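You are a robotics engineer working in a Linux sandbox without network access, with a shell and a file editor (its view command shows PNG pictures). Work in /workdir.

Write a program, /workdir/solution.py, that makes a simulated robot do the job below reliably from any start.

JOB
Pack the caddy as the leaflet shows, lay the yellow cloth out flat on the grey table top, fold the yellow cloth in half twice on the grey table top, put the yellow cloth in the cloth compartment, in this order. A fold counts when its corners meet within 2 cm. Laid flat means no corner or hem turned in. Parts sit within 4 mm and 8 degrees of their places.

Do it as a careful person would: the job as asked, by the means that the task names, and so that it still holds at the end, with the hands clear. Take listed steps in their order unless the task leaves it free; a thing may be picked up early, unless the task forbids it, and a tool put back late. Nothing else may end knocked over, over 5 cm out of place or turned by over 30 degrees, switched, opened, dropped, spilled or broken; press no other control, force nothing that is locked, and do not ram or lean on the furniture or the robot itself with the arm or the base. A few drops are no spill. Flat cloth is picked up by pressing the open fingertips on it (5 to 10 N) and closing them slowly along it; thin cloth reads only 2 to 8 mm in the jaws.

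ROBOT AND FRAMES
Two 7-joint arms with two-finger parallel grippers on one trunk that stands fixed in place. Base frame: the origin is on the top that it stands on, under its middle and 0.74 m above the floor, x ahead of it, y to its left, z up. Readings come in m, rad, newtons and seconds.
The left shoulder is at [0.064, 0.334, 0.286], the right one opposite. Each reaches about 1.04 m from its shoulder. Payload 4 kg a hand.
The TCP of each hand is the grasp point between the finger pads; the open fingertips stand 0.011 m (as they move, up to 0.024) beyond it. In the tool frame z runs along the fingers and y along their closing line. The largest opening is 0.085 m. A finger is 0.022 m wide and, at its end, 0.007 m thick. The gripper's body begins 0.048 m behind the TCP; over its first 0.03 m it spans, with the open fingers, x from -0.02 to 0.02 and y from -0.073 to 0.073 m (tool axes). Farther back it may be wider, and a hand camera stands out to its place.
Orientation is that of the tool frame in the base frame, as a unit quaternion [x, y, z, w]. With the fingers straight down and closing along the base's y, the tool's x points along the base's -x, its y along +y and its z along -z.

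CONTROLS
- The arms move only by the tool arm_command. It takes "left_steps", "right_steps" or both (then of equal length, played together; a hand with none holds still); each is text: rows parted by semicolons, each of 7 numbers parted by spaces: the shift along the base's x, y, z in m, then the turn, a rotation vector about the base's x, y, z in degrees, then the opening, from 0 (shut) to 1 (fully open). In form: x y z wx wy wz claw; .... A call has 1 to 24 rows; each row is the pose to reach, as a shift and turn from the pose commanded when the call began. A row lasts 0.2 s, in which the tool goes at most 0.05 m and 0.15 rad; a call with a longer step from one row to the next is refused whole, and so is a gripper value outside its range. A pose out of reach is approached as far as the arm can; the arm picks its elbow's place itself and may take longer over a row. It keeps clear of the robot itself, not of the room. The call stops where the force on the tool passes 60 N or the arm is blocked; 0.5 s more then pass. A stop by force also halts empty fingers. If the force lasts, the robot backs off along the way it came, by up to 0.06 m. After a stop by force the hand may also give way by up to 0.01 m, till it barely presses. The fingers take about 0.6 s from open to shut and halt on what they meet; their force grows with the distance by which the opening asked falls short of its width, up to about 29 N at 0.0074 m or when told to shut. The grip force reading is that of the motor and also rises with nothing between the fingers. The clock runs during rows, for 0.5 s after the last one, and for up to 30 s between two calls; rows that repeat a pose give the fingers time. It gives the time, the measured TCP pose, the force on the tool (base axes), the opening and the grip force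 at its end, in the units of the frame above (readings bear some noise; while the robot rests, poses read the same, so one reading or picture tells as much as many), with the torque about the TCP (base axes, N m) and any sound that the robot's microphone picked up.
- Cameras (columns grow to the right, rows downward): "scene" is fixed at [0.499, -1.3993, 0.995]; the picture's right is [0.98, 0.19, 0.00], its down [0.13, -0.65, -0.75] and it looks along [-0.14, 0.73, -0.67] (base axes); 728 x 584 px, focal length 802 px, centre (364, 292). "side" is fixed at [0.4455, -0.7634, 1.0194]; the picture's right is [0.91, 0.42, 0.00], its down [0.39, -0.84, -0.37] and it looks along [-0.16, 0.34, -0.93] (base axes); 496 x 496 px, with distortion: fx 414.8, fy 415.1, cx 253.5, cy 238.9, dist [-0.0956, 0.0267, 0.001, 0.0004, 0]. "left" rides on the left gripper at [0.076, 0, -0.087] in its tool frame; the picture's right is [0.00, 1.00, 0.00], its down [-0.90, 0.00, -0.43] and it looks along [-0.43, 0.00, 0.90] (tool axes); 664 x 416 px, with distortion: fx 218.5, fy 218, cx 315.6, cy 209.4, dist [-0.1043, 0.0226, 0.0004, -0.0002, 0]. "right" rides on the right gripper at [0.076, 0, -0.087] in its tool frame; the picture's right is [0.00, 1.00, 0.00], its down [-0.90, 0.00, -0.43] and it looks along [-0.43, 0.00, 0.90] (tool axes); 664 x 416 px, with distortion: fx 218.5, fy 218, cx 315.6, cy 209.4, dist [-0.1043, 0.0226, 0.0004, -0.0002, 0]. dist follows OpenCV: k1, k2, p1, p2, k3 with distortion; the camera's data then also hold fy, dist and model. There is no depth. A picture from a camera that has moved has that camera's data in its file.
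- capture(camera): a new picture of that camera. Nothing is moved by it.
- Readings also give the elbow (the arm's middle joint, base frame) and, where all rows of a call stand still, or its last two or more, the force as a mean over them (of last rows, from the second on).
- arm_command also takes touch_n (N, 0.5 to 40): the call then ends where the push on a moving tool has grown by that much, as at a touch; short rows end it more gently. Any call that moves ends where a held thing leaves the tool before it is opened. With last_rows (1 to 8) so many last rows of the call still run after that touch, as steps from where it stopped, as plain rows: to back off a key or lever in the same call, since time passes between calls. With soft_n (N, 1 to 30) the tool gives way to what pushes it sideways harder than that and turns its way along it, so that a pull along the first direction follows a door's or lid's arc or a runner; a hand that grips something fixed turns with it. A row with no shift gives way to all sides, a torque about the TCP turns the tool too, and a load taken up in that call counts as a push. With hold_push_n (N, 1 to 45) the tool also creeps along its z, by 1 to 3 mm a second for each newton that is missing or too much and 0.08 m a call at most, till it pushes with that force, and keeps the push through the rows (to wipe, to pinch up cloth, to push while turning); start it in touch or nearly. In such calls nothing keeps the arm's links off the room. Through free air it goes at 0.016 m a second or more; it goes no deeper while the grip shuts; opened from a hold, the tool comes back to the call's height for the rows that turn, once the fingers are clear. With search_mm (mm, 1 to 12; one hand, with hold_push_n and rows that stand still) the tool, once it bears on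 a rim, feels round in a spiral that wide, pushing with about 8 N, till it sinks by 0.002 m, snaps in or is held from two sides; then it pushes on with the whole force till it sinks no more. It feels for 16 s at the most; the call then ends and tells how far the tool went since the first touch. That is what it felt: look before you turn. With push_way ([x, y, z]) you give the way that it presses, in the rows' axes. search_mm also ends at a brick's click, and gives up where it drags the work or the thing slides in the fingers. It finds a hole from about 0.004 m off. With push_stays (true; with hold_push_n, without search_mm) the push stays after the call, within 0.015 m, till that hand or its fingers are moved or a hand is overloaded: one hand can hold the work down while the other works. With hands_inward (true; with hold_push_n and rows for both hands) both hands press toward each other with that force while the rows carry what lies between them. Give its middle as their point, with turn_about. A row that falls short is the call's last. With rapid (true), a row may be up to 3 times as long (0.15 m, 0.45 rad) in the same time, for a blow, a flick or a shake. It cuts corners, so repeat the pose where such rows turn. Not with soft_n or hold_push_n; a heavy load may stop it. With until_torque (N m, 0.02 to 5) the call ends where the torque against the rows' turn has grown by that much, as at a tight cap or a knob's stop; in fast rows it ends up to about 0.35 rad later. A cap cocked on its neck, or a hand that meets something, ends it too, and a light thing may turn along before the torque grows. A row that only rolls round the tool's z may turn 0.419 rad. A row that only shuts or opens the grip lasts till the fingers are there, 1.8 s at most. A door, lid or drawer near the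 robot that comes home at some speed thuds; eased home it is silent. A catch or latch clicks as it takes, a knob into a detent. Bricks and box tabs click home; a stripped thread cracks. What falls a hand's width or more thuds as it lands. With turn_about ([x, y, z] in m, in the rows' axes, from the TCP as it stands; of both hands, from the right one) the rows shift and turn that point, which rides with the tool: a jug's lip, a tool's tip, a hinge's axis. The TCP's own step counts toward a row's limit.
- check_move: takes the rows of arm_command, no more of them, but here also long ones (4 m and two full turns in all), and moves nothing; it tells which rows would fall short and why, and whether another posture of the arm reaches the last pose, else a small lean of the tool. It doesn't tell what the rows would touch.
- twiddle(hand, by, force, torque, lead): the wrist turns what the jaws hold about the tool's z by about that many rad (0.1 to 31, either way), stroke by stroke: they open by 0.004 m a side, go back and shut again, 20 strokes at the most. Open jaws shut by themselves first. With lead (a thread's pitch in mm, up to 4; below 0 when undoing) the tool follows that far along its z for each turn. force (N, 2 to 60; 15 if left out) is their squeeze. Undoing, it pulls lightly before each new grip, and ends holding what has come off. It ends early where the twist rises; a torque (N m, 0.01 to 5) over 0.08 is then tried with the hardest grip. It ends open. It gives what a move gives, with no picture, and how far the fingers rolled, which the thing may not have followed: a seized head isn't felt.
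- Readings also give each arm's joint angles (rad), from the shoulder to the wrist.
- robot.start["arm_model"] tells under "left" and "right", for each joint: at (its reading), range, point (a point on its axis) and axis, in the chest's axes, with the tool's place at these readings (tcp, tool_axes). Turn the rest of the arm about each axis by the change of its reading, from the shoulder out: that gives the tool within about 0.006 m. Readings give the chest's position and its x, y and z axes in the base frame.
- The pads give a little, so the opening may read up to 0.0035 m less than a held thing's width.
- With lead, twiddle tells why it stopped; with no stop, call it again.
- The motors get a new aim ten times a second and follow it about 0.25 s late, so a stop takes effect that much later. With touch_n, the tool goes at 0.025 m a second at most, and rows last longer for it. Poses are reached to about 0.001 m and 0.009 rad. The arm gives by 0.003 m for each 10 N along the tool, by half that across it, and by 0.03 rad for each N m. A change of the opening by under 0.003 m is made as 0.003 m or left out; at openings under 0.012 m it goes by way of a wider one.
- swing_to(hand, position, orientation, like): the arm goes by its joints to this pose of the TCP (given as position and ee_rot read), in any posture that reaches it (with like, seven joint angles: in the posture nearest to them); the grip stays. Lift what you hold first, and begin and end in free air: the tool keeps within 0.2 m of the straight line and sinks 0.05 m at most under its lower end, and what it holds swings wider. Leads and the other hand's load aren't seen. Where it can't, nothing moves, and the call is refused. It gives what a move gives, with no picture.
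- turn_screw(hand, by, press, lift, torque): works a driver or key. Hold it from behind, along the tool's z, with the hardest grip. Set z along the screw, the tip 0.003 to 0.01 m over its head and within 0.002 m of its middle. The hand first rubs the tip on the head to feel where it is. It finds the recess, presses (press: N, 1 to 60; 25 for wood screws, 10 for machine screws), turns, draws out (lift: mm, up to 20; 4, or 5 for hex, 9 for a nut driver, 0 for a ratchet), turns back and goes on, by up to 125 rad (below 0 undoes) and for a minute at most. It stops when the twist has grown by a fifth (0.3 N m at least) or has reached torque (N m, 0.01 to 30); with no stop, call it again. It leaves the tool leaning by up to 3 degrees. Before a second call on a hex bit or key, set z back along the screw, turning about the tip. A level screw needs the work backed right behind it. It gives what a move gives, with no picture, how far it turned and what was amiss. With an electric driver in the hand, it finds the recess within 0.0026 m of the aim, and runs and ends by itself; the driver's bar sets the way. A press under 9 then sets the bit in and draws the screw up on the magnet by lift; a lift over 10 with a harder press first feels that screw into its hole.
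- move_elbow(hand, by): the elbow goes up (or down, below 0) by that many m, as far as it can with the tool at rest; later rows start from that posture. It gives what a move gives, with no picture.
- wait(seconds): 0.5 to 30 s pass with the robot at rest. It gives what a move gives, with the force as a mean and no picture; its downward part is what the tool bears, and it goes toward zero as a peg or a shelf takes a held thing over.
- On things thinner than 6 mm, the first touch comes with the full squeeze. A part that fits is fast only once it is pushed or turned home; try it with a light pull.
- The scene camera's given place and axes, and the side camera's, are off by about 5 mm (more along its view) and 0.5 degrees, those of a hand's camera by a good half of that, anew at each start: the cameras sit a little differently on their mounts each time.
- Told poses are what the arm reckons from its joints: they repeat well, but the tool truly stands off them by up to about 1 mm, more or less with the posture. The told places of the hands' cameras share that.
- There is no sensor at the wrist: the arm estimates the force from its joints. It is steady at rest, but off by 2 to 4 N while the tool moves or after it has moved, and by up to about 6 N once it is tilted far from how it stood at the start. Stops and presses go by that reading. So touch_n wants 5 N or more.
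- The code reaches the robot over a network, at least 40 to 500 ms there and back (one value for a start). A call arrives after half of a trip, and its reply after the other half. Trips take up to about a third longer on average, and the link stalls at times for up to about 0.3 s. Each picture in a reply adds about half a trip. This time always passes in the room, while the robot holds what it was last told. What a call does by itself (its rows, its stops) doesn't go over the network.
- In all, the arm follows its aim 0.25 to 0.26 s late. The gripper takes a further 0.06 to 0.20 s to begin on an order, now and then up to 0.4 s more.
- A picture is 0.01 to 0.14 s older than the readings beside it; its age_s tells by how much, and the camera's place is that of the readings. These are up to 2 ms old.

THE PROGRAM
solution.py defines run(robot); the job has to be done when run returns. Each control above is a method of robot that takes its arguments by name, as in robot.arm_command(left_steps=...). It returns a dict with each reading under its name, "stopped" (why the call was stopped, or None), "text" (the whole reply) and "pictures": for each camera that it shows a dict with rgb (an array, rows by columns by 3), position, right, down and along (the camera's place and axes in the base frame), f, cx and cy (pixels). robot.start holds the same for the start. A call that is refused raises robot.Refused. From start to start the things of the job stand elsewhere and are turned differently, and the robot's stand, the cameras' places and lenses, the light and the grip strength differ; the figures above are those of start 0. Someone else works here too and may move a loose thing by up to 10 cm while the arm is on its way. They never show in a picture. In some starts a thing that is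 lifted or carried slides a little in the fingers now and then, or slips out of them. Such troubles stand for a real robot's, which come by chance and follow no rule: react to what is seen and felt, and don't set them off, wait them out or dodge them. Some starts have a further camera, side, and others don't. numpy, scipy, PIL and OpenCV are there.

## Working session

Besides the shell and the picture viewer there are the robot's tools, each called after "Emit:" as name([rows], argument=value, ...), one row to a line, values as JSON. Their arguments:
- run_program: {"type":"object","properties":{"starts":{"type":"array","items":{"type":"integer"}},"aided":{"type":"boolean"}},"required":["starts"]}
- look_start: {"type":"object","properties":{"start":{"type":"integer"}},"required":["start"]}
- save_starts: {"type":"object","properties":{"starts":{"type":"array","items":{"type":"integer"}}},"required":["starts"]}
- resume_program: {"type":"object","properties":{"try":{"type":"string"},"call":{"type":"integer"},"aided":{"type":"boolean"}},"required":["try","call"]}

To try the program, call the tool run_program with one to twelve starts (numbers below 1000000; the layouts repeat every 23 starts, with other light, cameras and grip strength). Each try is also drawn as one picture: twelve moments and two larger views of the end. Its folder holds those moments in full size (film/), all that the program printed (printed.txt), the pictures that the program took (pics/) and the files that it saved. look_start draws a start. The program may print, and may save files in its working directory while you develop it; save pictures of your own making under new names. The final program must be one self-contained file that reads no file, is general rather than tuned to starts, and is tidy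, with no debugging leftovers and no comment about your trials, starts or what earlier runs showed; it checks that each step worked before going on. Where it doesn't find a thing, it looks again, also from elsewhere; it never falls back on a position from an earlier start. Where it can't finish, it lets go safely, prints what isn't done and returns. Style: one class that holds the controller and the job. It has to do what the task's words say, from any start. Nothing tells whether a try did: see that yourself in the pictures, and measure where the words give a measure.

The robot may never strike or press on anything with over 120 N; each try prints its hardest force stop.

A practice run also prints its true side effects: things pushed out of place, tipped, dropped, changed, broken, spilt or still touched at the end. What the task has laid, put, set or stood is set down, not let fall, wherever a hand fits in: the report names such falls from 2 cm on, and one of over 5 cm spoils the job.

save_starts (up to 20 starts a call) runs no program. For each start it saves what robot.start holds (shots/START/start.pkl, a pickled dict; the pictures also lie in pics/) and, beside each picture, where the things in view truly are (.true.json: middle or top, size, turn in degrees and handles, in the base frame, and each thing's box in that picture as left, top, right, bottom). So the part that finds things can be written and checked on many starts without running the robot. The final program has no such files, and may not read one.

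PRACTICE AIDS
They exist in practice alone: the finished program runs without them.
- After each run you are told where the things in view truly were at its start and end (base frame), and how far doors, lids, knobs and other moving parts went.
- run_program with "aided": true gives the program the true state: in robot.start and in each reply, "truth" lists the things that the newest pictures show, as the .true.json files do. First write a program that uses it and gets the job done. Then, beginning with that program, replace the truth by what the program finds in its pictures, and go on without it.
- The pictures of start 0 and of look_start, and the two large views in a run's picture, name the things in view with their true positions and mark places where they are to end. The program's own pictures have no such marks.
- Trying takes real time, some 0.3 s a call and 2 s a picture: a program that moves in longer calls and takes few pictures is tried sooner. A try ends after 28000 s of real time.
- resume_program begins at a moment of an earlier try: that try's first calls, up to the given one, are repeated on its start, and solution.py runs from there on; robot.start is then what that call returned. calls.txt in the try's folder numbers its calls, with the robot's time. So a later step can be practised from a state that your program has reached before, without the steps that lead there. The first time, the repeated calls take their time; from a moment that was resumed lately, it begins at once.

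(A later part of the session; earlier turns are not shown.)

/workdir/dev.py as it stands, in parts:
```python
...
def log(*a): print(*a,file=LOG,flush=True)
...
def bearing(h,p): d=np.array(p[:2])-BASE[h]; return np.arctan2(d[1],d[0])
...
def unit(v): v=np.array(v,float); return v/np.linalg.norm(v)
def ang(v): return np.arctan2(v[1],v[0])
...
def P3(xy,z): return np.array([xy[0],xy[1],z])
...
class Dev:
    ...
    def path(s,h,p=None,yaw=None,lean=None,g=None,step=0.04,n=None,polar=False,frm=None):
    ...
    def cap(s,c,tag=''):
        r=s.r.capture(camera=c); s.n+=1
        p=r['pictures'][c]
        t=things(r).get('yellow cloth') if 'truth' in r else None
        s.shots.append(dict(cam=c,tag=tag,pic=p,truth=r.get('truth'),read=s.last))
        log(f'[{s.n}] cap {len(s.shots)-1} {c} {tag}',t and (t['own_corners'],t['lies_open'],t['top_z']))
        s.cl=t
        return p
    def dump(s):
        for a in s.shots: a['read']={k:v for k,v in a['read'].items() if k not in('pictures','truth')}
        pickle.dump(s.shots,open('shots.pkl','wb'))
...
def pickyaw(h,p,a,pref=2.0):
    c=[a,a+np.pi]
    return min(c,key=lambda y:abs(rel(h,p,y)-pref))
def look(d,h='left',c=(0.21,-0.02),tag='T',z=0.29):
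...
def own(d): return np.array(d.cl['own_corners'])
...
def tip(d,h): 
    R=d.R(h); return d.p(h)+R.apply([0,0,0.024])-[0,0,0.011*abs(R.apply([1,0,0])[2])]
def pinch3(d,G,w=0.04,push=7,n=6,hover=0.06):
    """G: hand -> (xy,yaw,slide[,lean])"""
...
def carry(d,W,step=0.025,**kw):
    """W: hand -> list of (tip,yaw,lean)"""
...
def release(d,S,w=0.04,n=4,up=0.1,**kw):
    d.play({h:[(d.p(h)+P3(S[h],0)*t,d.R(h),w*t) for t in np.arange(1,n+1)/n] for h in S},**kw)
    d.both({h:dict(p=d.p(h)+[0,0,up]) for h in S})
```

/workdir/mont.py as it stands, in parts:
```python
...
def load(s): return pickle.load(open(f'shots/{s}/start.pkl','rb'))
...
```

View /workdir/v/a.png

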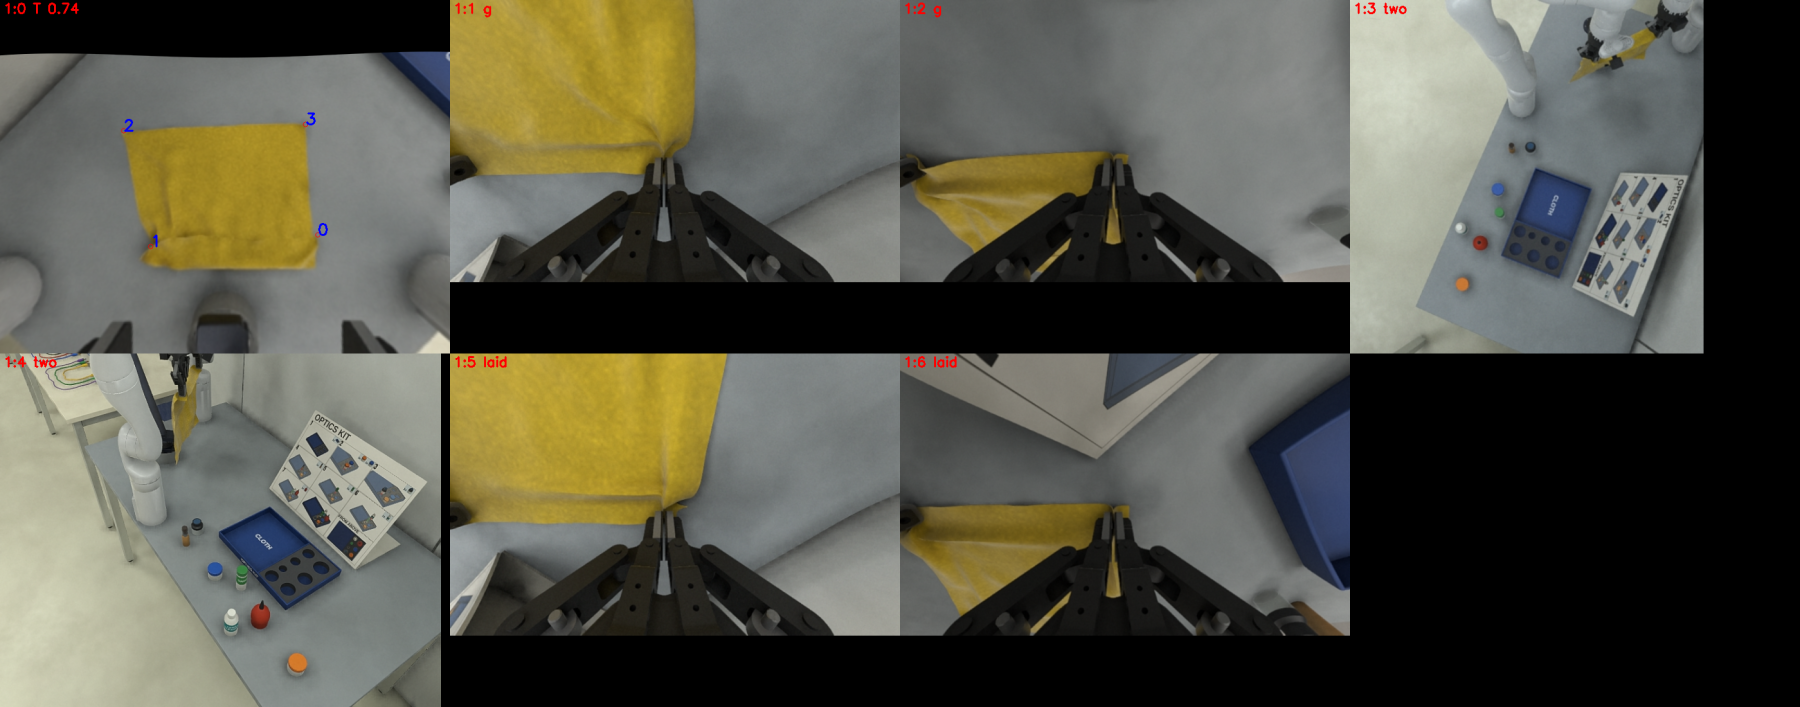

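```bash
cd /workdir; ls; cat dev.py; cat solution.py; cat mont.py; cat top.py show.py
```

```text
__pycache__
dev.py
m1.py
mont.py
pics
runs
shots
show.py
solution.py
start0
top.py
v
import numpy as np, time, pickle, json, cv2, sys
from scipy.spatial.transform import Rotation as Rot
from mont import project
BASE={'left':np.array([0.06,0.33]),'right':np.array([0.06,-0.33])}
H=('left','right')
LOG=open('log.txt','w')
def log(*a): print(*a,file=LOG,flush=True)
def rot(yaw,lean=(0,0)):
    return Rot.from_rotvec([-lean[1],lean[0],0])*Rot.from_euler('z',yaw)*Rot.from_quat([0,1,0,0])
def unrot(R):
    b=-R.apply([0,0,1]); n=np.hypot(b[0],b[1]); lean=b[:2]/max(n,1e-9)*np.arctan2(n,b[2])
    x=(Rot.from_rotvec([-lean[1],lean[0],0]).inv()*R).apply([-1,0,0])
    return np.arctan2(x[1],x[0]),lean
def ext(w):
    s=-0.094+w/2/0.0571
    return 0.024-0.0571*(1-np.sqrt(1-s*s))
def things(r): return {a['name']:a for a in r['truth']}
def bearing(h,p): d=np.array(p[:2])-BASE[h]; return np.arctan2(d[1],d[0])
def rel(h,p,yaw): return (yaw-bearing(h,p))%(2*np.pi)
def unit(v): v=np.array(v,float); return v/np.linalg.norm(v)
def ang(v): return np.arctan2(v[1],v[0])
def dirv(a): return np.array([np.cos(a),np.sin(a)])
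def P3(xy,z): return np.array([xy[0],xy[1],z])
def autolean(h,p):
    d=np.array(p[:2])-BASE[h]; r=np.linalg.norm(d)
    for t in np.arange(0,0.8,0.02):
        if np.hypot(r+0.31*np.sin(t),p[2]+0.31*np.cos(t)-0.286)>0.262: break
    return d/r*t
class Dev:
    def __init__(s,robot):
        s.r=robot; s.last=robot.start; s.n=0; s.shots=[]
        s.g={h:robot.start[h+'_width'] if robot.start[h+'_grip_force']<5 else 0 for h in H}
    def p(s,h): return np.array(s.last[h+'_position'])
    def R(s,h): return Rot.from_quat(s.last[h+'_ee_rot'])
    def path(s,h,p=None,yaw=None,lean=None,g=None,step=0.04,n=None,polar=False,frm=None):
        p0,R0,g0=frm or (s.p(h),s.R(h),s.g[h]); y0,l0=unrot(R0)
        p=p0 if p is None else np.array(p,float); yaw=y0 if yaw is None else yaw; lean=l0 if lean is None else np.array(lean); g=g0 if g is None else g
        a0=bearing(h,p0); a1=bearing(h,p); y0=a0+rel(h,p0,y0); y1=a1+rel(h,p,yaw)
        r0=np.linalg.norm(p0[:2]-BASE[h]); r1=np.linalg.norm(p[:2]-BASE[h])
        n=n or int(max(1,np.ceil((np.linalg.norm([r1-r0,max(r0,r1)*(a1-a0),p[2]-p0[2]]) if polar else np.linalg.norm(p-p0))/step),np.ceil((abs(y1-y0)+np.linalg.norm(lean-l0))/0.14)))
        out=[]
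        for t in np.arange(1,n+1)/n:
            q=p0+(p-p0)*t
            if polar: q[:2]=BASE[h]+(r0+(r1-r0)*t)*dirv(a0+(a1-a0)*t)
            out.append((q,rot(y0+(y1-y0)*t,l0+(lean-l0)*t),g0+(g-g0)*t))
        return out
    def play(s,paths,**kw):
        n=max(len(v) for v in paths.values())
        paths={h:v+[v[-1]]*(n-len(v)) for h,v in paths.items()}
        for a in range(0,n,24):
            args={}
            for h,v in paths.items():
                args[h+'_steps']='; '.join(' '.join('%.5f'%x for x in [*(p-s.p(h)),*(R*s.R(h).inv()).as_rotvec(degrees=True),min(1,max(0,g/0.085))]) for p,R,g in v[a:a+24])
            t=time.time()
            s.last=r=s.r.arm_command(**args,**kw); s.n+=1
            for h,v in paths.items():
                p,R,s.g[h]=v[a:a+24][-1]
                e=s.p(h)-p
                log(f"[{s.n}] t={r['time']:.1f} rt={time.time()-t:.1f} {h} p={r[h+'_position']} e={np.round(e*1000,1)} ae={np.degrees((s.R(h)*R.inv()).magnitude()):.1f} F={r[h+'_wrist_force']} w={r[h+'_width']} gf={r[h+'_grip_force']} q={np.round(r[h+'_joint angles'],1).tolist()} {str(r['stopped'] or '')[:110]}")
            if r['stopped']: break
        return r
    def move(s,h,p=None,yaw=None,lean=None,g=None,step=0.04,n=None,polar=False,**kw):
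        return s.play({h:s.path(h,p,yaw,lean,g,step,n,polar)},**kw)
    def both(s,goals,step=0.04,n=None,**kw):
        """goals: hand -> dict(p,yaw,lean,g)"""
        n=n or max(len(s.path(h,step=step,**a)) for h,a in goals.items())
        return s.play({h:s.path(h,n=n,**a) for h,a in goals.items()},**kw)
    def cap(s,c,tag=''):
        r=s.r.capture(camera=c); s.n+=1
        p=r['pictures'][c]
        t=things(r).get('yellow cloth') if 'truth' in r else None
        s.shots.append(dict(cam=c,tag=tag,pic=p,truth=r.get('truth'),read=s.last))
        log(f'[{s.n}] cap {len(s.shots)-1} {c} {tag}',t and (t['own_corners'],t['lies_open'],t['top_z']))
        s.cl=t
        return p
    def dump(s):
        for a in s.shots: a['read']={k:v for k,v in a['read'].items() if k not in('pictures','truth')}
        pickle.dump(s.shots,open('shots.pkl','wb'))
    def pinch(d,h,xy,yaw,w=0.03,push=7,lean=None,n=8):
        lean=autolean(h,P3(xy,0.025)) if lean is None else lean
        off=-rot(yaw,lean).apply([0,0,ext(w)])
        tip=P3(xy,0.011*np.sin(np.linalg.norm(lean)))
        d.move(h,tip+off+[0,0,0.09],yaw,lean,w,polar=True)
        d.move(h,tip+off+[0,0,0.006],yaw,lean)
        d.move(h,tip+off+[0,0,-0.01],step=0.004,touch_n=5)
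        d.move(h,g=0,n=n,hold_push_n=push)
        return d.last[h+'_width']
RES=0.001
def grid(x0=-0.05,x1=0.5,y0=-0.35,y1=0.35,z=0.001,res=RES):
    X,Y=np.meshgrid(np.arange(x1,x0,-res),np.arange(y1,y0,-res),indexing='ij')
    return np.dstack([X,Y,np.full_like(X,z)])
def topview(p,G=None):
    G=grid() if G is None else G
    m=project(p,G).astype(np.float32)
    return cv2.remap(p['rgb'],m[...,0],m[...,1],cv2.INTER_LINEAR)
def toxy(pts): pts=np.array(pts,float); return np.stack([0.5-pts[...,1]*RES,0.35-pts[...,0]*RES],-1)
def topx(xy): return (int(round((0.35-xy[1])/RES)),int(round((0.5-xy[0])/RES)))
def yellow(im):
    hsv=cv2.cvtColor(im,cv2.COLOR_RGB2HSV)
    return ((hsv[...,0]>16)&(hsv[...,0]<34)&(hsv[...,1]>90)&(hsv[...,2]>40)).astype(np.uint8)
def outline(p):
    m=cv2.morphologyEx(yellow(topview(p)),cv2.MORPH_OPEN,np.ones((3,3)))
    cs,_=cv2.findContours(m,cv2.RETR_EXTERNAL,cv2.CHAIN_APPROX_NONE)
    return toxy(max(cs,key=cv2.contourArea)[:,0])
def pickyaw(h,p,a,pref=2.0):
    c=[a,a+np.pi]
    return min(c,key=lambda y:abs(rel(h,p,y)-pref))
def look(d,h='left',c=(0.21,-0.02),tag='T',z=0.29):
    o='right' if h=='left' else 'left'
    park={'left':[0.36,0.17,0.35],'right':[0.33,-0.42,0.33]}[o]
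    y=np.radians(90 if h=='left' else 180)
    p=P3(np.array(c)+dirv(y)*0.02,z)
    a=d.path(h,p,y,(0,0),0.085,polar=True); b=d.path(o,park,None,(0,0),polar=True)
    n=max(len(a),len(b))
    d.play({h:d.path(h,p,y,(0,0),0.085,polar=True,n=n),o:d.path(o,park,bearing(o,park)+2.0,(0,0),polar=True,n=n)})
    pic=d.cap(h,tag); return outline(pic)
def own(d): return np.array(d.cl['own_corners'])
def pinch2(d,G,w=0.03,push=7,n=8,ztip=0.0):
    """G: hand -> (xy,yaw)"""
    A={}
    for h,(xy,yaw) in G.items():
        lean=autolean(h,P3(xy,0.025)); A[h]=(P3(xy,0.011*np.sin(np.linalg.norm(lean)))-rot(yaw,lean).apply([0,0,ext(w)]),yaw,lean)
    d.both({h:dict(p=p+[0,0,0.1],yaw=y,lean=l,g=w,polar=True) for h,(p,y,l) in A.items()})
    d.both({h:dict(p=p+[0,0,0.002],yaw=y,lean=l) for h,(p,y,l) in A.items()})
    d.both({h:dict() for h in A},n=4,hold_push_n=push)
    d.both({h:dict(g=0) for h in A},n=n,hold_push_n=push)
    return [d.last[h+'_width'] for h in A]
def pitchlean(h,p,yaw):
    d=np.array(p[:2])-BASE[h]; e=dirv(yaw); e=e*np.sign(e@d)
    for t in np.arange(0,0.7,0.02):
        if np.hypot(np.linalg.norm(d+0.31*np.sin(t)*e),p[2]+0.31*np.cos(t)-0.286)>0.258: break
    return e*t
def pinch2(d,G,w=0.04,push=7,n=6,hover=0.08):
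    """G: hand -> (xy,yaw)"""
    A={}
    for h,(xy,yaw) in G.items():
        lean=pitchlean(h,P3(xy,0.025),yaw); A[h]=(P3(xy,0.011*np.sin(np.linalg.norm(lean)))-rot(yaw,lean).apply([0,0,ext(w)]),yaw,lean)
    if hover: d.both({h:dict(p=p+[0,0,hover],yaw=y,lean=l,g=w,polar=True) for h,(p,y,l) in A.items()})
    d.both({h:dict(p=p+[0,0,0.002],yaw=y,lean=l,g=w) for h,(p,y,l) in A.items()})
    gs=[w,w]+list(np.linspace(w,0.008,n)[1:])+[0]
    d.play({h:[(d.p(h),d.R(h),g) for g in gs] for h in A},hold_push_n=push)
    return [d.last[h+'_width'] for h in A]
L=0.285
def tip_pose(h,tip,yaw,w,lean=None):
    lean=pitchlean(h,P3(tip,tip[2]+0.025),yaw) if lean is None else np.array(lean)
    R=rot(yaw,lean)
    return np.array(tip)+[0,0,0.011*np.sin(np.linalg.norm(lean))]-R.apply([0,0,ext(w)]),R
def tip(d,h): 
    R=d.R(h); return d.p(h)+R.apply([0,0,0.024])-[0,0,0.011*abs(R.apply([1,0,0])[2])]
def pinch3(d,G,w=0.04,push=7,n=6,hover=0.06):
    """G: hand -> (xy,yaw,slide[,lean])"""
    A={}
    for h,g in G.items():
        lean=g[3] if len(g)>3 else pitchlean(h,P3(g[0],0.025),g[1])
        A[h]=(tip_pose(h,P3(g[0],0),g[1],w,lean)[0],g[1],lean)
    if hover: d.both({h:dict(p=p+[0,0,hover],yaw=y,lean=l,g=w,polar=True) for h,(p,y,l) in A.items()})
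    d.both({h:dict(p=p+[0,0,0.002],yaw=y,lean=l,g=w) for h,(p,y,l) in A.items()})
    gs=[w,w]+list(np.linspace(w,0.008,n)[1:])+[0]
    d.play({h:[(d.p(h)+P3(G[h][2],0)*(1-g/w),d.R(h),g) for g in gs] for h in A},hold_push_n=push)
    return [d.last[h+'_width'] for h in A]
def carry(d,W,step=0.025,**kw):
    """W: hand -> list of (tip,yaw,lean)"""
    paths={h:[] for h in W}; frm={h:(d.p(h),d.R(h),d.g[h]) for h in W}
    for k in range(len(next(iter(W.values())))):
        goal={}
        for h in W:
            t,y,l=W[h][k]; l=pitchlean(h,P3(t,t[2]+0.025),y) if l is None else l
            goal[h]=dict(p=tip_pose(h,t,y,0,l)[0],yaw=y,lean=l)
        n=max(len(d.path(h,step=step,frm=frm[h],**goal[h])) for h in W)
        for h in W: paths[h]+=d.path(h,n=n,frm=frm[h],**goal[h]); frm[h]=paths[h][-1]
    return d.play(paths,**kw)
def release(d,S,w=0.04,n=4,up=0.1,**kw):
    d.play({h:[(d.p(h)+P3(S[h],0)*t,d.R(h),w*t) for t in np.arange(1,n+1)/n] for h in S},**kw)
    d.both({h:dict(p=d.p(h)+[0,0,up]) for h in S})
import sys, os, traceback
sys.path.insert(0,'/workdir')
from dev import *
def grabP(d,C,il,ir,w):
    e=unit(C[ir]-C[il]); t=np.array([-e[1],e[0]]); t*=np.sign(t@(C.mean(0)-C[il]))
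    G={}
    for h,i,s in(('left',il,1),('right',ir,-1)):
        p=C[i]+s*e*(w/2+0.006)+t*0.011
        G[h]=(p,pickyaw(h,p,ang(t),1.6 if h=='left' else 3.0),s*e*w/2)
    log('widths',pinch3(d,G,w))
    return G,e,t
def job(d):
    d.cap('right','T'); C=own(d)[:,:2]; w=0.034
    G,e,t=grabP(d,C,2,3,w)
    d.cap('left','g');d.cap('right','g')
    half=np.linalg.norm(tip(d,'left')-tip(d,'right'))/2
    S={'left':1,'right':-1}
    def way(pts): return {h:[(np.array([x,-0.025+S[h]*half,z]),G[h][1],None) for x,z in pts] for h in H}
    carry(d,way([(0.27,0.1),(0.13,0.33)]),step=0.03); d.cap('side','two'); d.cap('scene','two')
    carry(d,way([(0.12,0.27),(0.15,0.2),(0.33,0.03),(0.365,0.004)]),step=0.025)
    d.cap('left','laid');d.cap('right','laid')
    release(d,{h:np.array([0,S[h]*w/2]) for h in H},w)
    look(d,'right',(0.23,-0.02),tag='T1')
    C=own(d)[:,:2]
    G,e,t=grabP(d,C,2,3,w)
    A={h:tip(d,h)[:2] for h in H}; B={'left':C[1]+e*(w+0.006)-t*0.011,'right':C[0]-e*(w+0.006)-t*0.011}
    W={h:[(P3(A[h]+(B[h]-A[h])*s,z),G[h][1],None) for s,z in((0.05,0.04),(0.2,0.085),(0.5,0.11),(0.8,0.08),(0.95,0.035),(1,0.008))] for h in H}
    carry(d,W,step=0.02)
    d.cap('left','laid');d.cap('right','laid')
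    release(d,{h:-G[h][2] for h in H},w)
    look(d,'right',(0.2,-0.02),tag='T2')
def run(robot):
    d=Dev(robot)
    try: job(d)
    except Exception: traceback.print_exc()
    d.dump()
import sys, numpy as np, cv2, pickle
def montage(ims, cols, labels=None, w=None):
    H=max(i.shape[0] for i in ims); W=max(i.shape[1] for i in ims)
    rows=(len(ims)+cols-1)//cols
    out=np.zeros((rows*H,cols*W,3),np.uint8)
    for k,i in enumerate(ims):
        if i.ndim==2: i=np.dstack([i]*3)
        r,c=divmod(k,cols); out[r*H:r*H+i.shape[0],c*W:c*W+i.shape[1]]=i
        if labels is not None: cv2.putText(out,str(labels[k]),(c*W+5,r*H+20),0,0.7,(255,0,0),2)
    if w: out=cv2.resize(out,(w,int(out.shape[0]*w/out.shape[1])),interpolation=cv2.INTER_AREA)
    return out
def save(p,im): cv2.imwrite(p,im[...,::-1] if im.ndim==3 else im)
def load(s): return pickle.load(open(f'shots/{s}/start.pkl','rb'))
import json
def truth(s):
    T={}
    for c in ('scene','left','right','side'):
        try:
            for t in json.load(open(f'shots/{s}/pics/000_{c}.true.json'))['things']: T[t['name']]=t
        except FileNotFoundError: pass
    return T
def project(p,P):
    P=np.asarray(P,float); d=P-np.asarray(p['position'])
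    z=d@np.asarray(p['along']); x=d@np.asarray(p['right'])/z; y=d@np.asarray(p['down'])/z
    if 'dist' in p:
        k1,k2,p1,p2,k3=p['dist']; r2=x*x+y*y; k=1+k1*r2+k2*r2*r2+k3*r2**3
        x,y=x*k+2*p1*x*y+p2*(r2+2*x*x), y*k+p1*(r2+2*y*y)+2*p2*x*y
    u=p['f']*x+p['cx']; v=p.get('fy',p['f'])*y+p['cy']
    u=np.where(z>0,u,-1e4)
    return np.stack([u,v],-1)
def rect(p,o,ex,ey,W,H,res):
    i,j=np.meshgrid(np.arange(W),np.arange(H))
    P=np.asarray(o)+i[...,None]*res*np.asarray(ex)+j[...,None]*res*np.asarray(ey)
    m=project(p,P).astype(np.float32)
    return cv2.remap(p['rgb'],m[...,0],m[...,1],cv2.INTER_CUBIC)
import sys,os
from mont import *
import io,builtins
_o=builtins.open
os.chdir('v'); import dev; os.chdir('..')
from dev import topview,topx
def sheet(runs,sel,cols,w=1800):
    ims=[];lab=[]
    for run in runs:
        S=pickle.load(open(f'runs/{run}/shots.pkl','rb'))
        for i,s in enumerate(S):
            if sel and not sel(i,s): continue
            if s['tag'].startswith('T'):
                im=topview(s['pic']); t={a['name']:a for a in s['truth'] or []}.get('yellow cloth')
                if t:
                    for k,c in enumerate(t['own_corners']): cv2.circle(im,topx(c),4,(255,0,0),1); cv2.putText(im,str(k),topx(c),0,0.8,(0,0,255),2)
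                    lab.append(f"{run[9:]}:{i} {s['tag']} {t['lies_open']}")
                else: lab.append(f"{run[9:]}:{i} {s['tag']}")
            else:
                im=s['pic']['rgb']; k=min(700/im.shape[1],550/im.shape[0]); im=cv2.resize(im,None,fx=k,fy=k); lab.append(f"{run[9:]}:{i} {s['tag']}")
            ims.append(im)
    save('v/a.png',montage(ims,cols,lab,w=min(w,700*cols)))
if __name__=='__main__':
    import glob
    runs=sorted(os.path.basename(r) for r in glob.glob(f'runs/{sys.argv[1]}*'))
    pat=sys.argv[3] if len(sys.argv)>3 else ''
    import re
    sheet(runs,lambda i,s:re.search(pat,s['tag']),int(sys.argv[2]))
import sys
from mont import *
run=sys.argv[1]; S=pickle.load(open(f'runs/{run}/shots.pkl','rb'))
cols=int(sys.argv[2]) if len(sys.argv)>2 else 4
idx=[int(a) for a in sys.argv[3].split(',')] if len(sys.argv)>3 else range(len(S))
def fit(im,W=600,H=440):
    k=min(W/im.shape[1],H/im.shape[0]); return cv2.resize(im,None,fx=k,fy=k,interpolation=cv2.INTER_AREA)
save('v/a.png',montage([fit(S[i]['pic']['rgb']) for i in idx],cols,[f"{i} {S[i]['tag']}" for i in idx],w=min(1800,600*cols)))
```

View /workdir/start0/pics/000_scene.png

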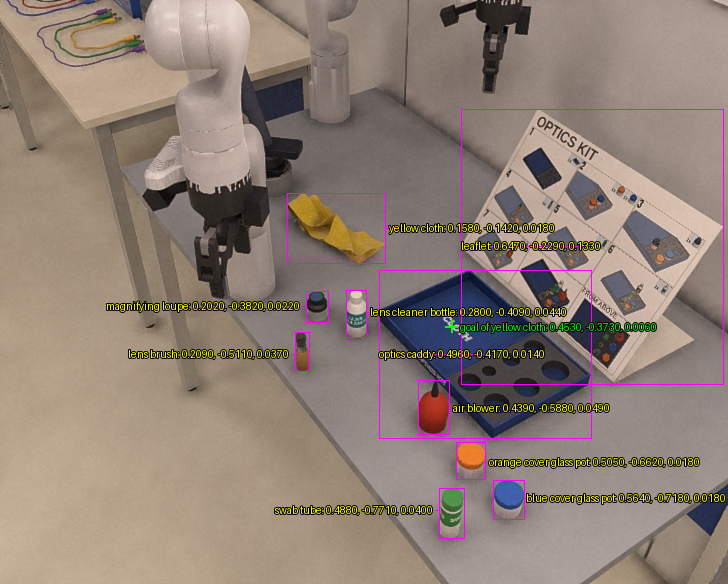

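```bash
cd /workdir; python3 - <<'E'
s=open('dev.py').read()
s=s.replace("b=d.path(o,park,None,(0,0),polar=True)","b=d.path(o,park,bearing(o,park)+2.0,(0,0),polar=True)")
open('dev.py','w').write(s)
E
ls runs; tail -5 runs/010_start1/calls.txt; cat runs/010_start1/log.txt | cut -c1-220; python3 -c "
import json;print(json.dumps(json.load(open('shots/1/pics/000_scene.true.json')))[:3000])"
```

```text
003_start0
004_start0
004_start3
005_start0
005_start1
005_start3
005_start5
006_start3
007_start1
008_start1
009_start1
010_start1
58 97.6 s arm_command
59 97.7 s capture
60 97.8 s capture
61 99.2 s arm_command
62 100.4 s arm_command
[1] cap 0 right T ([[0.135, -0.144, 0.001], [0.117, 0.116, 0.04], [0.297, 0.158, 0.005], [0.307, -0.125, 0.008]], 0.74, 0.04)
[2] t=86.2 rt=4.2 left p=[0.2873, 0.1359, 0.0829] e=[0.5 1.3 0.1] ae=0.4 F=[3.4, 2.3, -1.2] w=0.034 gf=0.0 q=[0.8, 0.4, 0.2, 2.3, -0.1, 0.5, 2.5] 
[2] t=86.2 rt=4.2 right p=[0.2955, -0.1027, 0.0822] e=[ 0.3 -0.3 -0.6] ae=0.2 F=[-0.3, 0.4, 0.5] w=0.0336 gf=0.0 q=[1.0, 0.4, 0.3, 2.2, -0.2, 0.5, -0.5] 
[3] t=87.2 rt=2.5 left p=[0.2872, 0.1346, 0.0247] e=[ 0.4 -0.  -0.1] ae=0.4 F=[3.3, 3.4, 0.6] w=0.034 gf=0.3 q=[0.8, 0.6, 0.1, 2.3, -0.2, 0.2, 2.6] 
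[3] t=87.2 rt=2.5 right p=[0.295, -0.1029, 0.0249] e=[-0.2 -0.5  0.1] ae=0.2 F=[-1.1, 2.3, 2.3] w=0.0336 gf=0.0 q=[0.9, 0.6, 0.2, 2.3, -0.3, 0.3, -0.4] 
[4] t=89.4 rt=8.6 left p=[0.289, 0.1174, 0.0253] e=[ 1.2 -0.2  0.6] ae=0.4 F=[4.4, 5.8, 7.8] w=0.0019 gf=15.0 q=[0.8, 0.6, 0.1, 2.3, -0.2, 0.3, 2.5] 
[4] t=89.4 rt=8.6 right p=[0.2954, -0.0861, 0.0252] e=[ 1.  -0.2  0.3] ae=0.4 F=[0.3, -0.5, 9.4] w=0.0019 gf=15.8 q=[0.9, 0.6, 0.2, 2.2, -0.3, 0.3, -0.4] 
widths [0.0019, 0.0019]
[5] cap 1 left g ([[0.139, -0.144, 0.001], [0.121, 0.116, 0.041], [0.299, 0.127, 0.0], [0.308, -0.099, 0.001]], 0.68, 0.041)
[6] cap 2 right g ([[0.139, -0.144, 0.001], [0.121, 0.116, 0.041], [0.299, 0.127, 0.0], [0.308, -0.099, 0.001]], 0.68, 0.041)
[7] t=92.8 rt=15.5 left p=[0.128, 0.0767, 0.352] e=[-2.  -0.1 -1.7] ae=0.2 F=[4.3, 1.3, -3.0] w=0.0016 gf=14.9 q=[1.2, -0.1, -0.1, 1.8, -0.0, 1.4, 1.8] 
[7] t=92.8 rt=15.5 right p=[0.1291, -0.1268, 0.3511] e=[-0.9 -0.  -2.6] ae=0.3 F=[-0.9, 1.8, -0.6] w=0.0019 gf=15.2 q=[1.4, -0.2, 0.1, 1.9, 0.0, 1.5, -1.2] 
[8] cap 3 side two ([[0.079, -0.167, 0.093], [0.105, 0.108, 0.106], [0.126, 0.095, 0.321], [0.143, -0.136, 0.316]], 0.22, 0.338)
[9] cap 4 scene two ([[0.095, -0.165, 0.091], [0.109, 0.112, 0.106], [0.126, 0.095, 0.321], [0.143, -0.136, 0.316]], 0.2, 0.338)
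[10] t=97.6 rt=18.1 left p=[0.3654, 0.077, 0.0271] e=[ 0.4  0.2 -0.6] ae=0.3 F=[3.3, 1.2, -1.9] w=0.0016 gf=14.4 q=[0.8, 0.7, 0.1, 2.0, -0.1, 0.5, 2.5] 
[10] t=97.6 rt=18.1 right p=[0.3652, -0.1258, 0.0274] e=[ 0.2  1.  -0.3] ae=0.2 F=[-1.6, 1.8, 2.5] w=0.0019 gf=15.4 q=[0.7, 0.6, 0.2, 2.1, -0.3, 0.4, -0.3] 
[11] cap 5 left laid ([[0.102, -0.167, 0.006], [0.113, 0.117, 0.001], [0.351, 0.098, 0.003], [0.379, -0.139, 0.001]], 0.9, 0.015)
[12] cap 6 right laid ([[0.102, -0.167, 0.006], [0.113, 0.117, 0.001], [0.351, 0.098, 0.003], [0.379, -0.139, 0.001]], 0.9, 0.015)
[13] t=99.2 rt=3.6 left p=[0.3655, 0.0938, 0.0273] e=[ 0.1 -0.2  0.2] ae=0.4 F=[2.1, -0.6, -2.3] w=0.0343 gf=0.0 q=[0.7, 0.6, 0.1, 2.1, -0.1, 0.4, 2.6] 
[13] t=99.2 rt=3.6 right p=[0.3647, -0.1432, 0.0277] e=[-0.5 -0.4  0.3] ae=0.3 F=[-1.2, 2.0, 0.6] w=0.0343 gf=0.0 q=[0.7, 0.6, 0.2, 2.2, -0.3, 0.4, -0.2] 
[14] t=100.4 rt=2.2 left p=[0.3655, 0.094, 0.1273] e=[0.  0.2 0. ] ae=0.2 F=[4.7, 2.4, -1.9] w=0.0343 gf=0.0 q=[0.8, 0.4, 0.1, 2.0, -0.1, 0.7, 2.5] 
[14] t=100.4 rt=2.2 right p=[0.3647, -0.1429, 0.1279] e=[0.  0.3 0.2] ae=0.2 F=[-1.6, 0.3, -0.4] w=0.0343 gf=0.0 q=[0.8, 0.4, 0.3, 2.1, -0.2, 0.7, -0.3] 
{"time_s": 0.0, "things": [{"name": "optics caddy", "centre": [0.478, -0.413, 0.014], "size": [0.316, 0.204, 0.028], "yaw": -44.0, "tilt": 0, "foot_top_z": [0.0, 0.028], "box": [361, 253, 564, 424]}, {"name": "air blower", "centre": [0.458, -0.642, 0.049], "size": [0.048, 0.048, 0.098], "yaw": -95.0, "tilt": 0, "foot_top_z": [0.0, 0.098], "box": [414, 407, 446, 456]}, {"name": "lens cleaner bottle", "centre": [0.391, -0.681, 0.044], "size": [0.034, 0.034, 0.088], "yaw": -72.0, "tilt": 0, "foot_top_z": [0.0, 0.088], "box": [370, 422, 394, 467]}, {"name": "swab tube", "centre": [0.394, -0.546, 0.04], "size": [0.029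, 0.029, 0.08], "yaw": 126.0, "tilt": 0, "foot_top_z": [0.0, 0.08], "box": [390, 350, 409, 392]}, {"name": "lens brush", "centre": [0.202, -0.426, 0.037], "size": [0.022, 0.022, 0.074], "yaw": -111.0, "tilt": 0, "foot_top_z": [0.0, 0.074], "box": [300, 284, 314, 319]}, {"name": "magnifying loupe", "centre": [0.222, -0.365, 0.022], "size": [0.037, 0.037, 0.044], "yaw": 23.0, "tilt": 0, "foot_top_z": [0.0, 0.044], "box": [316, 272, 336, 300]}, {"name": "blue cover glass pot", "centre": [0.315, -0.522, 0.018], "size": [0.041, 0.041, 0.036], "yaw": 127.0, "tilt": 0, "foot_top_z": [0.0, 0.036], "box": [343, 345, 368, 376]}, {"name": "orange cover glass pot", "centre": [0.558, -0.744, 0.018], "size": [0.041, 0.041, 0.036], "yaw": -14.0, "tilt": 0, "foot_top_z": [0.0, 0.036], "box": [474, 495, 507, 534]}, {"name": "yellow cloth", "centre": [0.204, -0.168, 0.019], "corners": [[0.109, -0.147, 0.001], [0.305, -0.242, 0.001], [0.333, -0.166, 0.001], [0.144, -0.113, 0.039]], "top_z": 0.064, "own_corners": [[0.109, -0.147, 0.001], [0.204, -0.171, 0.001], [0.333, -0.166, 0.001], [0.2, -0.229, 0.001]], "lies_open": 0.21, "box": [302, 185, 400, 256]}, {"name": "grey table top", "top": [0.354, -0.212, 0.0], "size": [1.284, 0.684], "yaw": -45.0}, {"name": "cloth compartment", "top": [0.433, -0.37, 0.006], "size": [0.184, 0.196], "yaw": -44.0}, {"name": "leaflet", "centre": [0.634, -0.201, 0.133], "size": [0.42, 0.193, 0.265], "yaw": -47.0, "tilt": 0, "foot_top_z": [0.0, 0.265], "box": [445, 93, 706, 358]}]}
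```

```bash
cd /workdir; cat > solution.py <<'E'
import sys, os, traceback
sys.path.insert(0,'/workdir')
from dev import *
def grabP(d,C,il,ir,w,inset=0.011,edge=0.006):
    e=unit(C[ir]-C[il]); t=np.array([-e[1],e[0]]); t*=np.sign(t@(C.mean(0)-C[il]))
    G={}
    for h,i,s in(('left',il,1),('right',ir,-1)):
        p=C[i]+s*e*(w/2+edge)+t*inset
        G[h]=(p,pickyaw(h,p,ang(t),1.6 if h=='left' else 3.0),s*e*w/2)
    log('widths',pinch3(d,G,w))
    return G,e,t
def job(d):
    w=0.034
    look(d,'right',(0.23,-0.02),tag='T1')
    C=own(d)[:,:2]
    G,e,t=grabP(d,C,2,3,w)
    d.cap('left','g');d.cap('right','g')
    A={h:tip(d,h)[:2] for h in H}; B={'left':C[1]+e*(w+0.006)-t*0.011,'right':C[0]-e*(w+0.006)-t*0.011}
    W={h:[(P3(A[h]+(B[h]-A[h])*s,z),G[h][1],None) for s,z in((0.05,0.04),(0.2,0.085),(0.5,0.11))] for h in H}
    carry(d,W,step=0.02)
    d.cap('side','mid');d.cap('left','mid')
    W={h:[(P3(A[h]+(B[h]-A[h])*s,z),G[h][1],None) for s,z in((0.8,0.08),(0.95,0.035),(1,0.008))] for h in H}
    carry(d,W,step=0.02)
    d.cap('left','laid');d.cap('right','laid')
    release(d,{h:-G[h][2] for h in H},w)
    look(d,'right',(0.2,-0.02),tag='T2')
def run(robot):
    d=Dev(robot)
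    try: job(d)
    except Exception: traceback.print_exc()
    d.dump()
E
```

```text
(no output)
```

Emit:
resume_program(try="010_start1", call=62, aided=true)

```text
start 1: the program ran to its end; ended at 122 s after 17 calls; force stops 0; side effects: none; picture: runs/011_start1/film.png
truly, at the start (base frame, m): optics caddy middle [0.478, -0.413, 0.014], turned -44.0 degrees; air blower middle [0.458, -0.642, 0.049], turned -95.0 degrees; lens cleaner bottle middle [0.391, -0.681, 0.044], turned -72.0 degrees; swab tube middle [0.394, -0.546, 0.04], turned 126.0 degrees; lens brush middle [0.202, -0.426, 0.037], turned -111.0 degrees; magnifying loupe middle [0.222, -0.365, 0.022], turned 23.0 degrees; blue cover glass pot middle [0.315, -0.522, 0.018], turned 127.0 degrees; orange cover glass pot middle [0.558, -0.744, 0.018], turned -14.0 degrees; yellow cloth middle [0.204, -0.168, 0.019], its own corners [[0.109, -0.147, 0.001], [0.204, -0.171, 0.001], [0.333, -0.166, 0.001], [0.2, -0.229, 0.001]], 21% lying open; grey table top top [0.354, -0.212, 0.0], turned -45.0 degrees; cloth compartment top [0.433, -0.37, 0.006], turned -44.0 degrees; leaflet middle [0.634, -0.201, 0.133], turned -47.0 degrees
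truly, at the end (base frame, m): optics caddy middle [0.478, -0.413, 0.014], turned -44.0 degrees; air blower middle [0.458, -0.642, 0.049], turned -95.0 degrees; lens cleaner bottle middle [0.391, -0.681, 0.044], turned -72.0 degrees; swab tube middle [0.394, -0.546, 0.04], turned 126.0 degrees; lens brush middle [0.202, -0.426, 0.037], turned -111.0 degrees; magnifying loupe middle [0.222, -0.365, 0.022], turned 23.0 degrees; blue cover glass pot middle [0.315, -0.522, 0.018], turned 127.0 degrees; orange cover glass pot middle [0.558, -0.744, 0.018], turned -14.0 degrees; yellow cloth middle [0.144, -0.025, 0.004], its own corners [[0.094, -0.163, 0.004], [0.108, 0.119, 0.001], [0.146, 0.092, 0.004], [0.126, -0.15, 0.006]], 41% lying open; grey table top top [0.354, -0.212, 0.0], turned -45.0 degrees; cloth compartment top [0.433, -0.37, 0.006], turned -44.0 degrees
```

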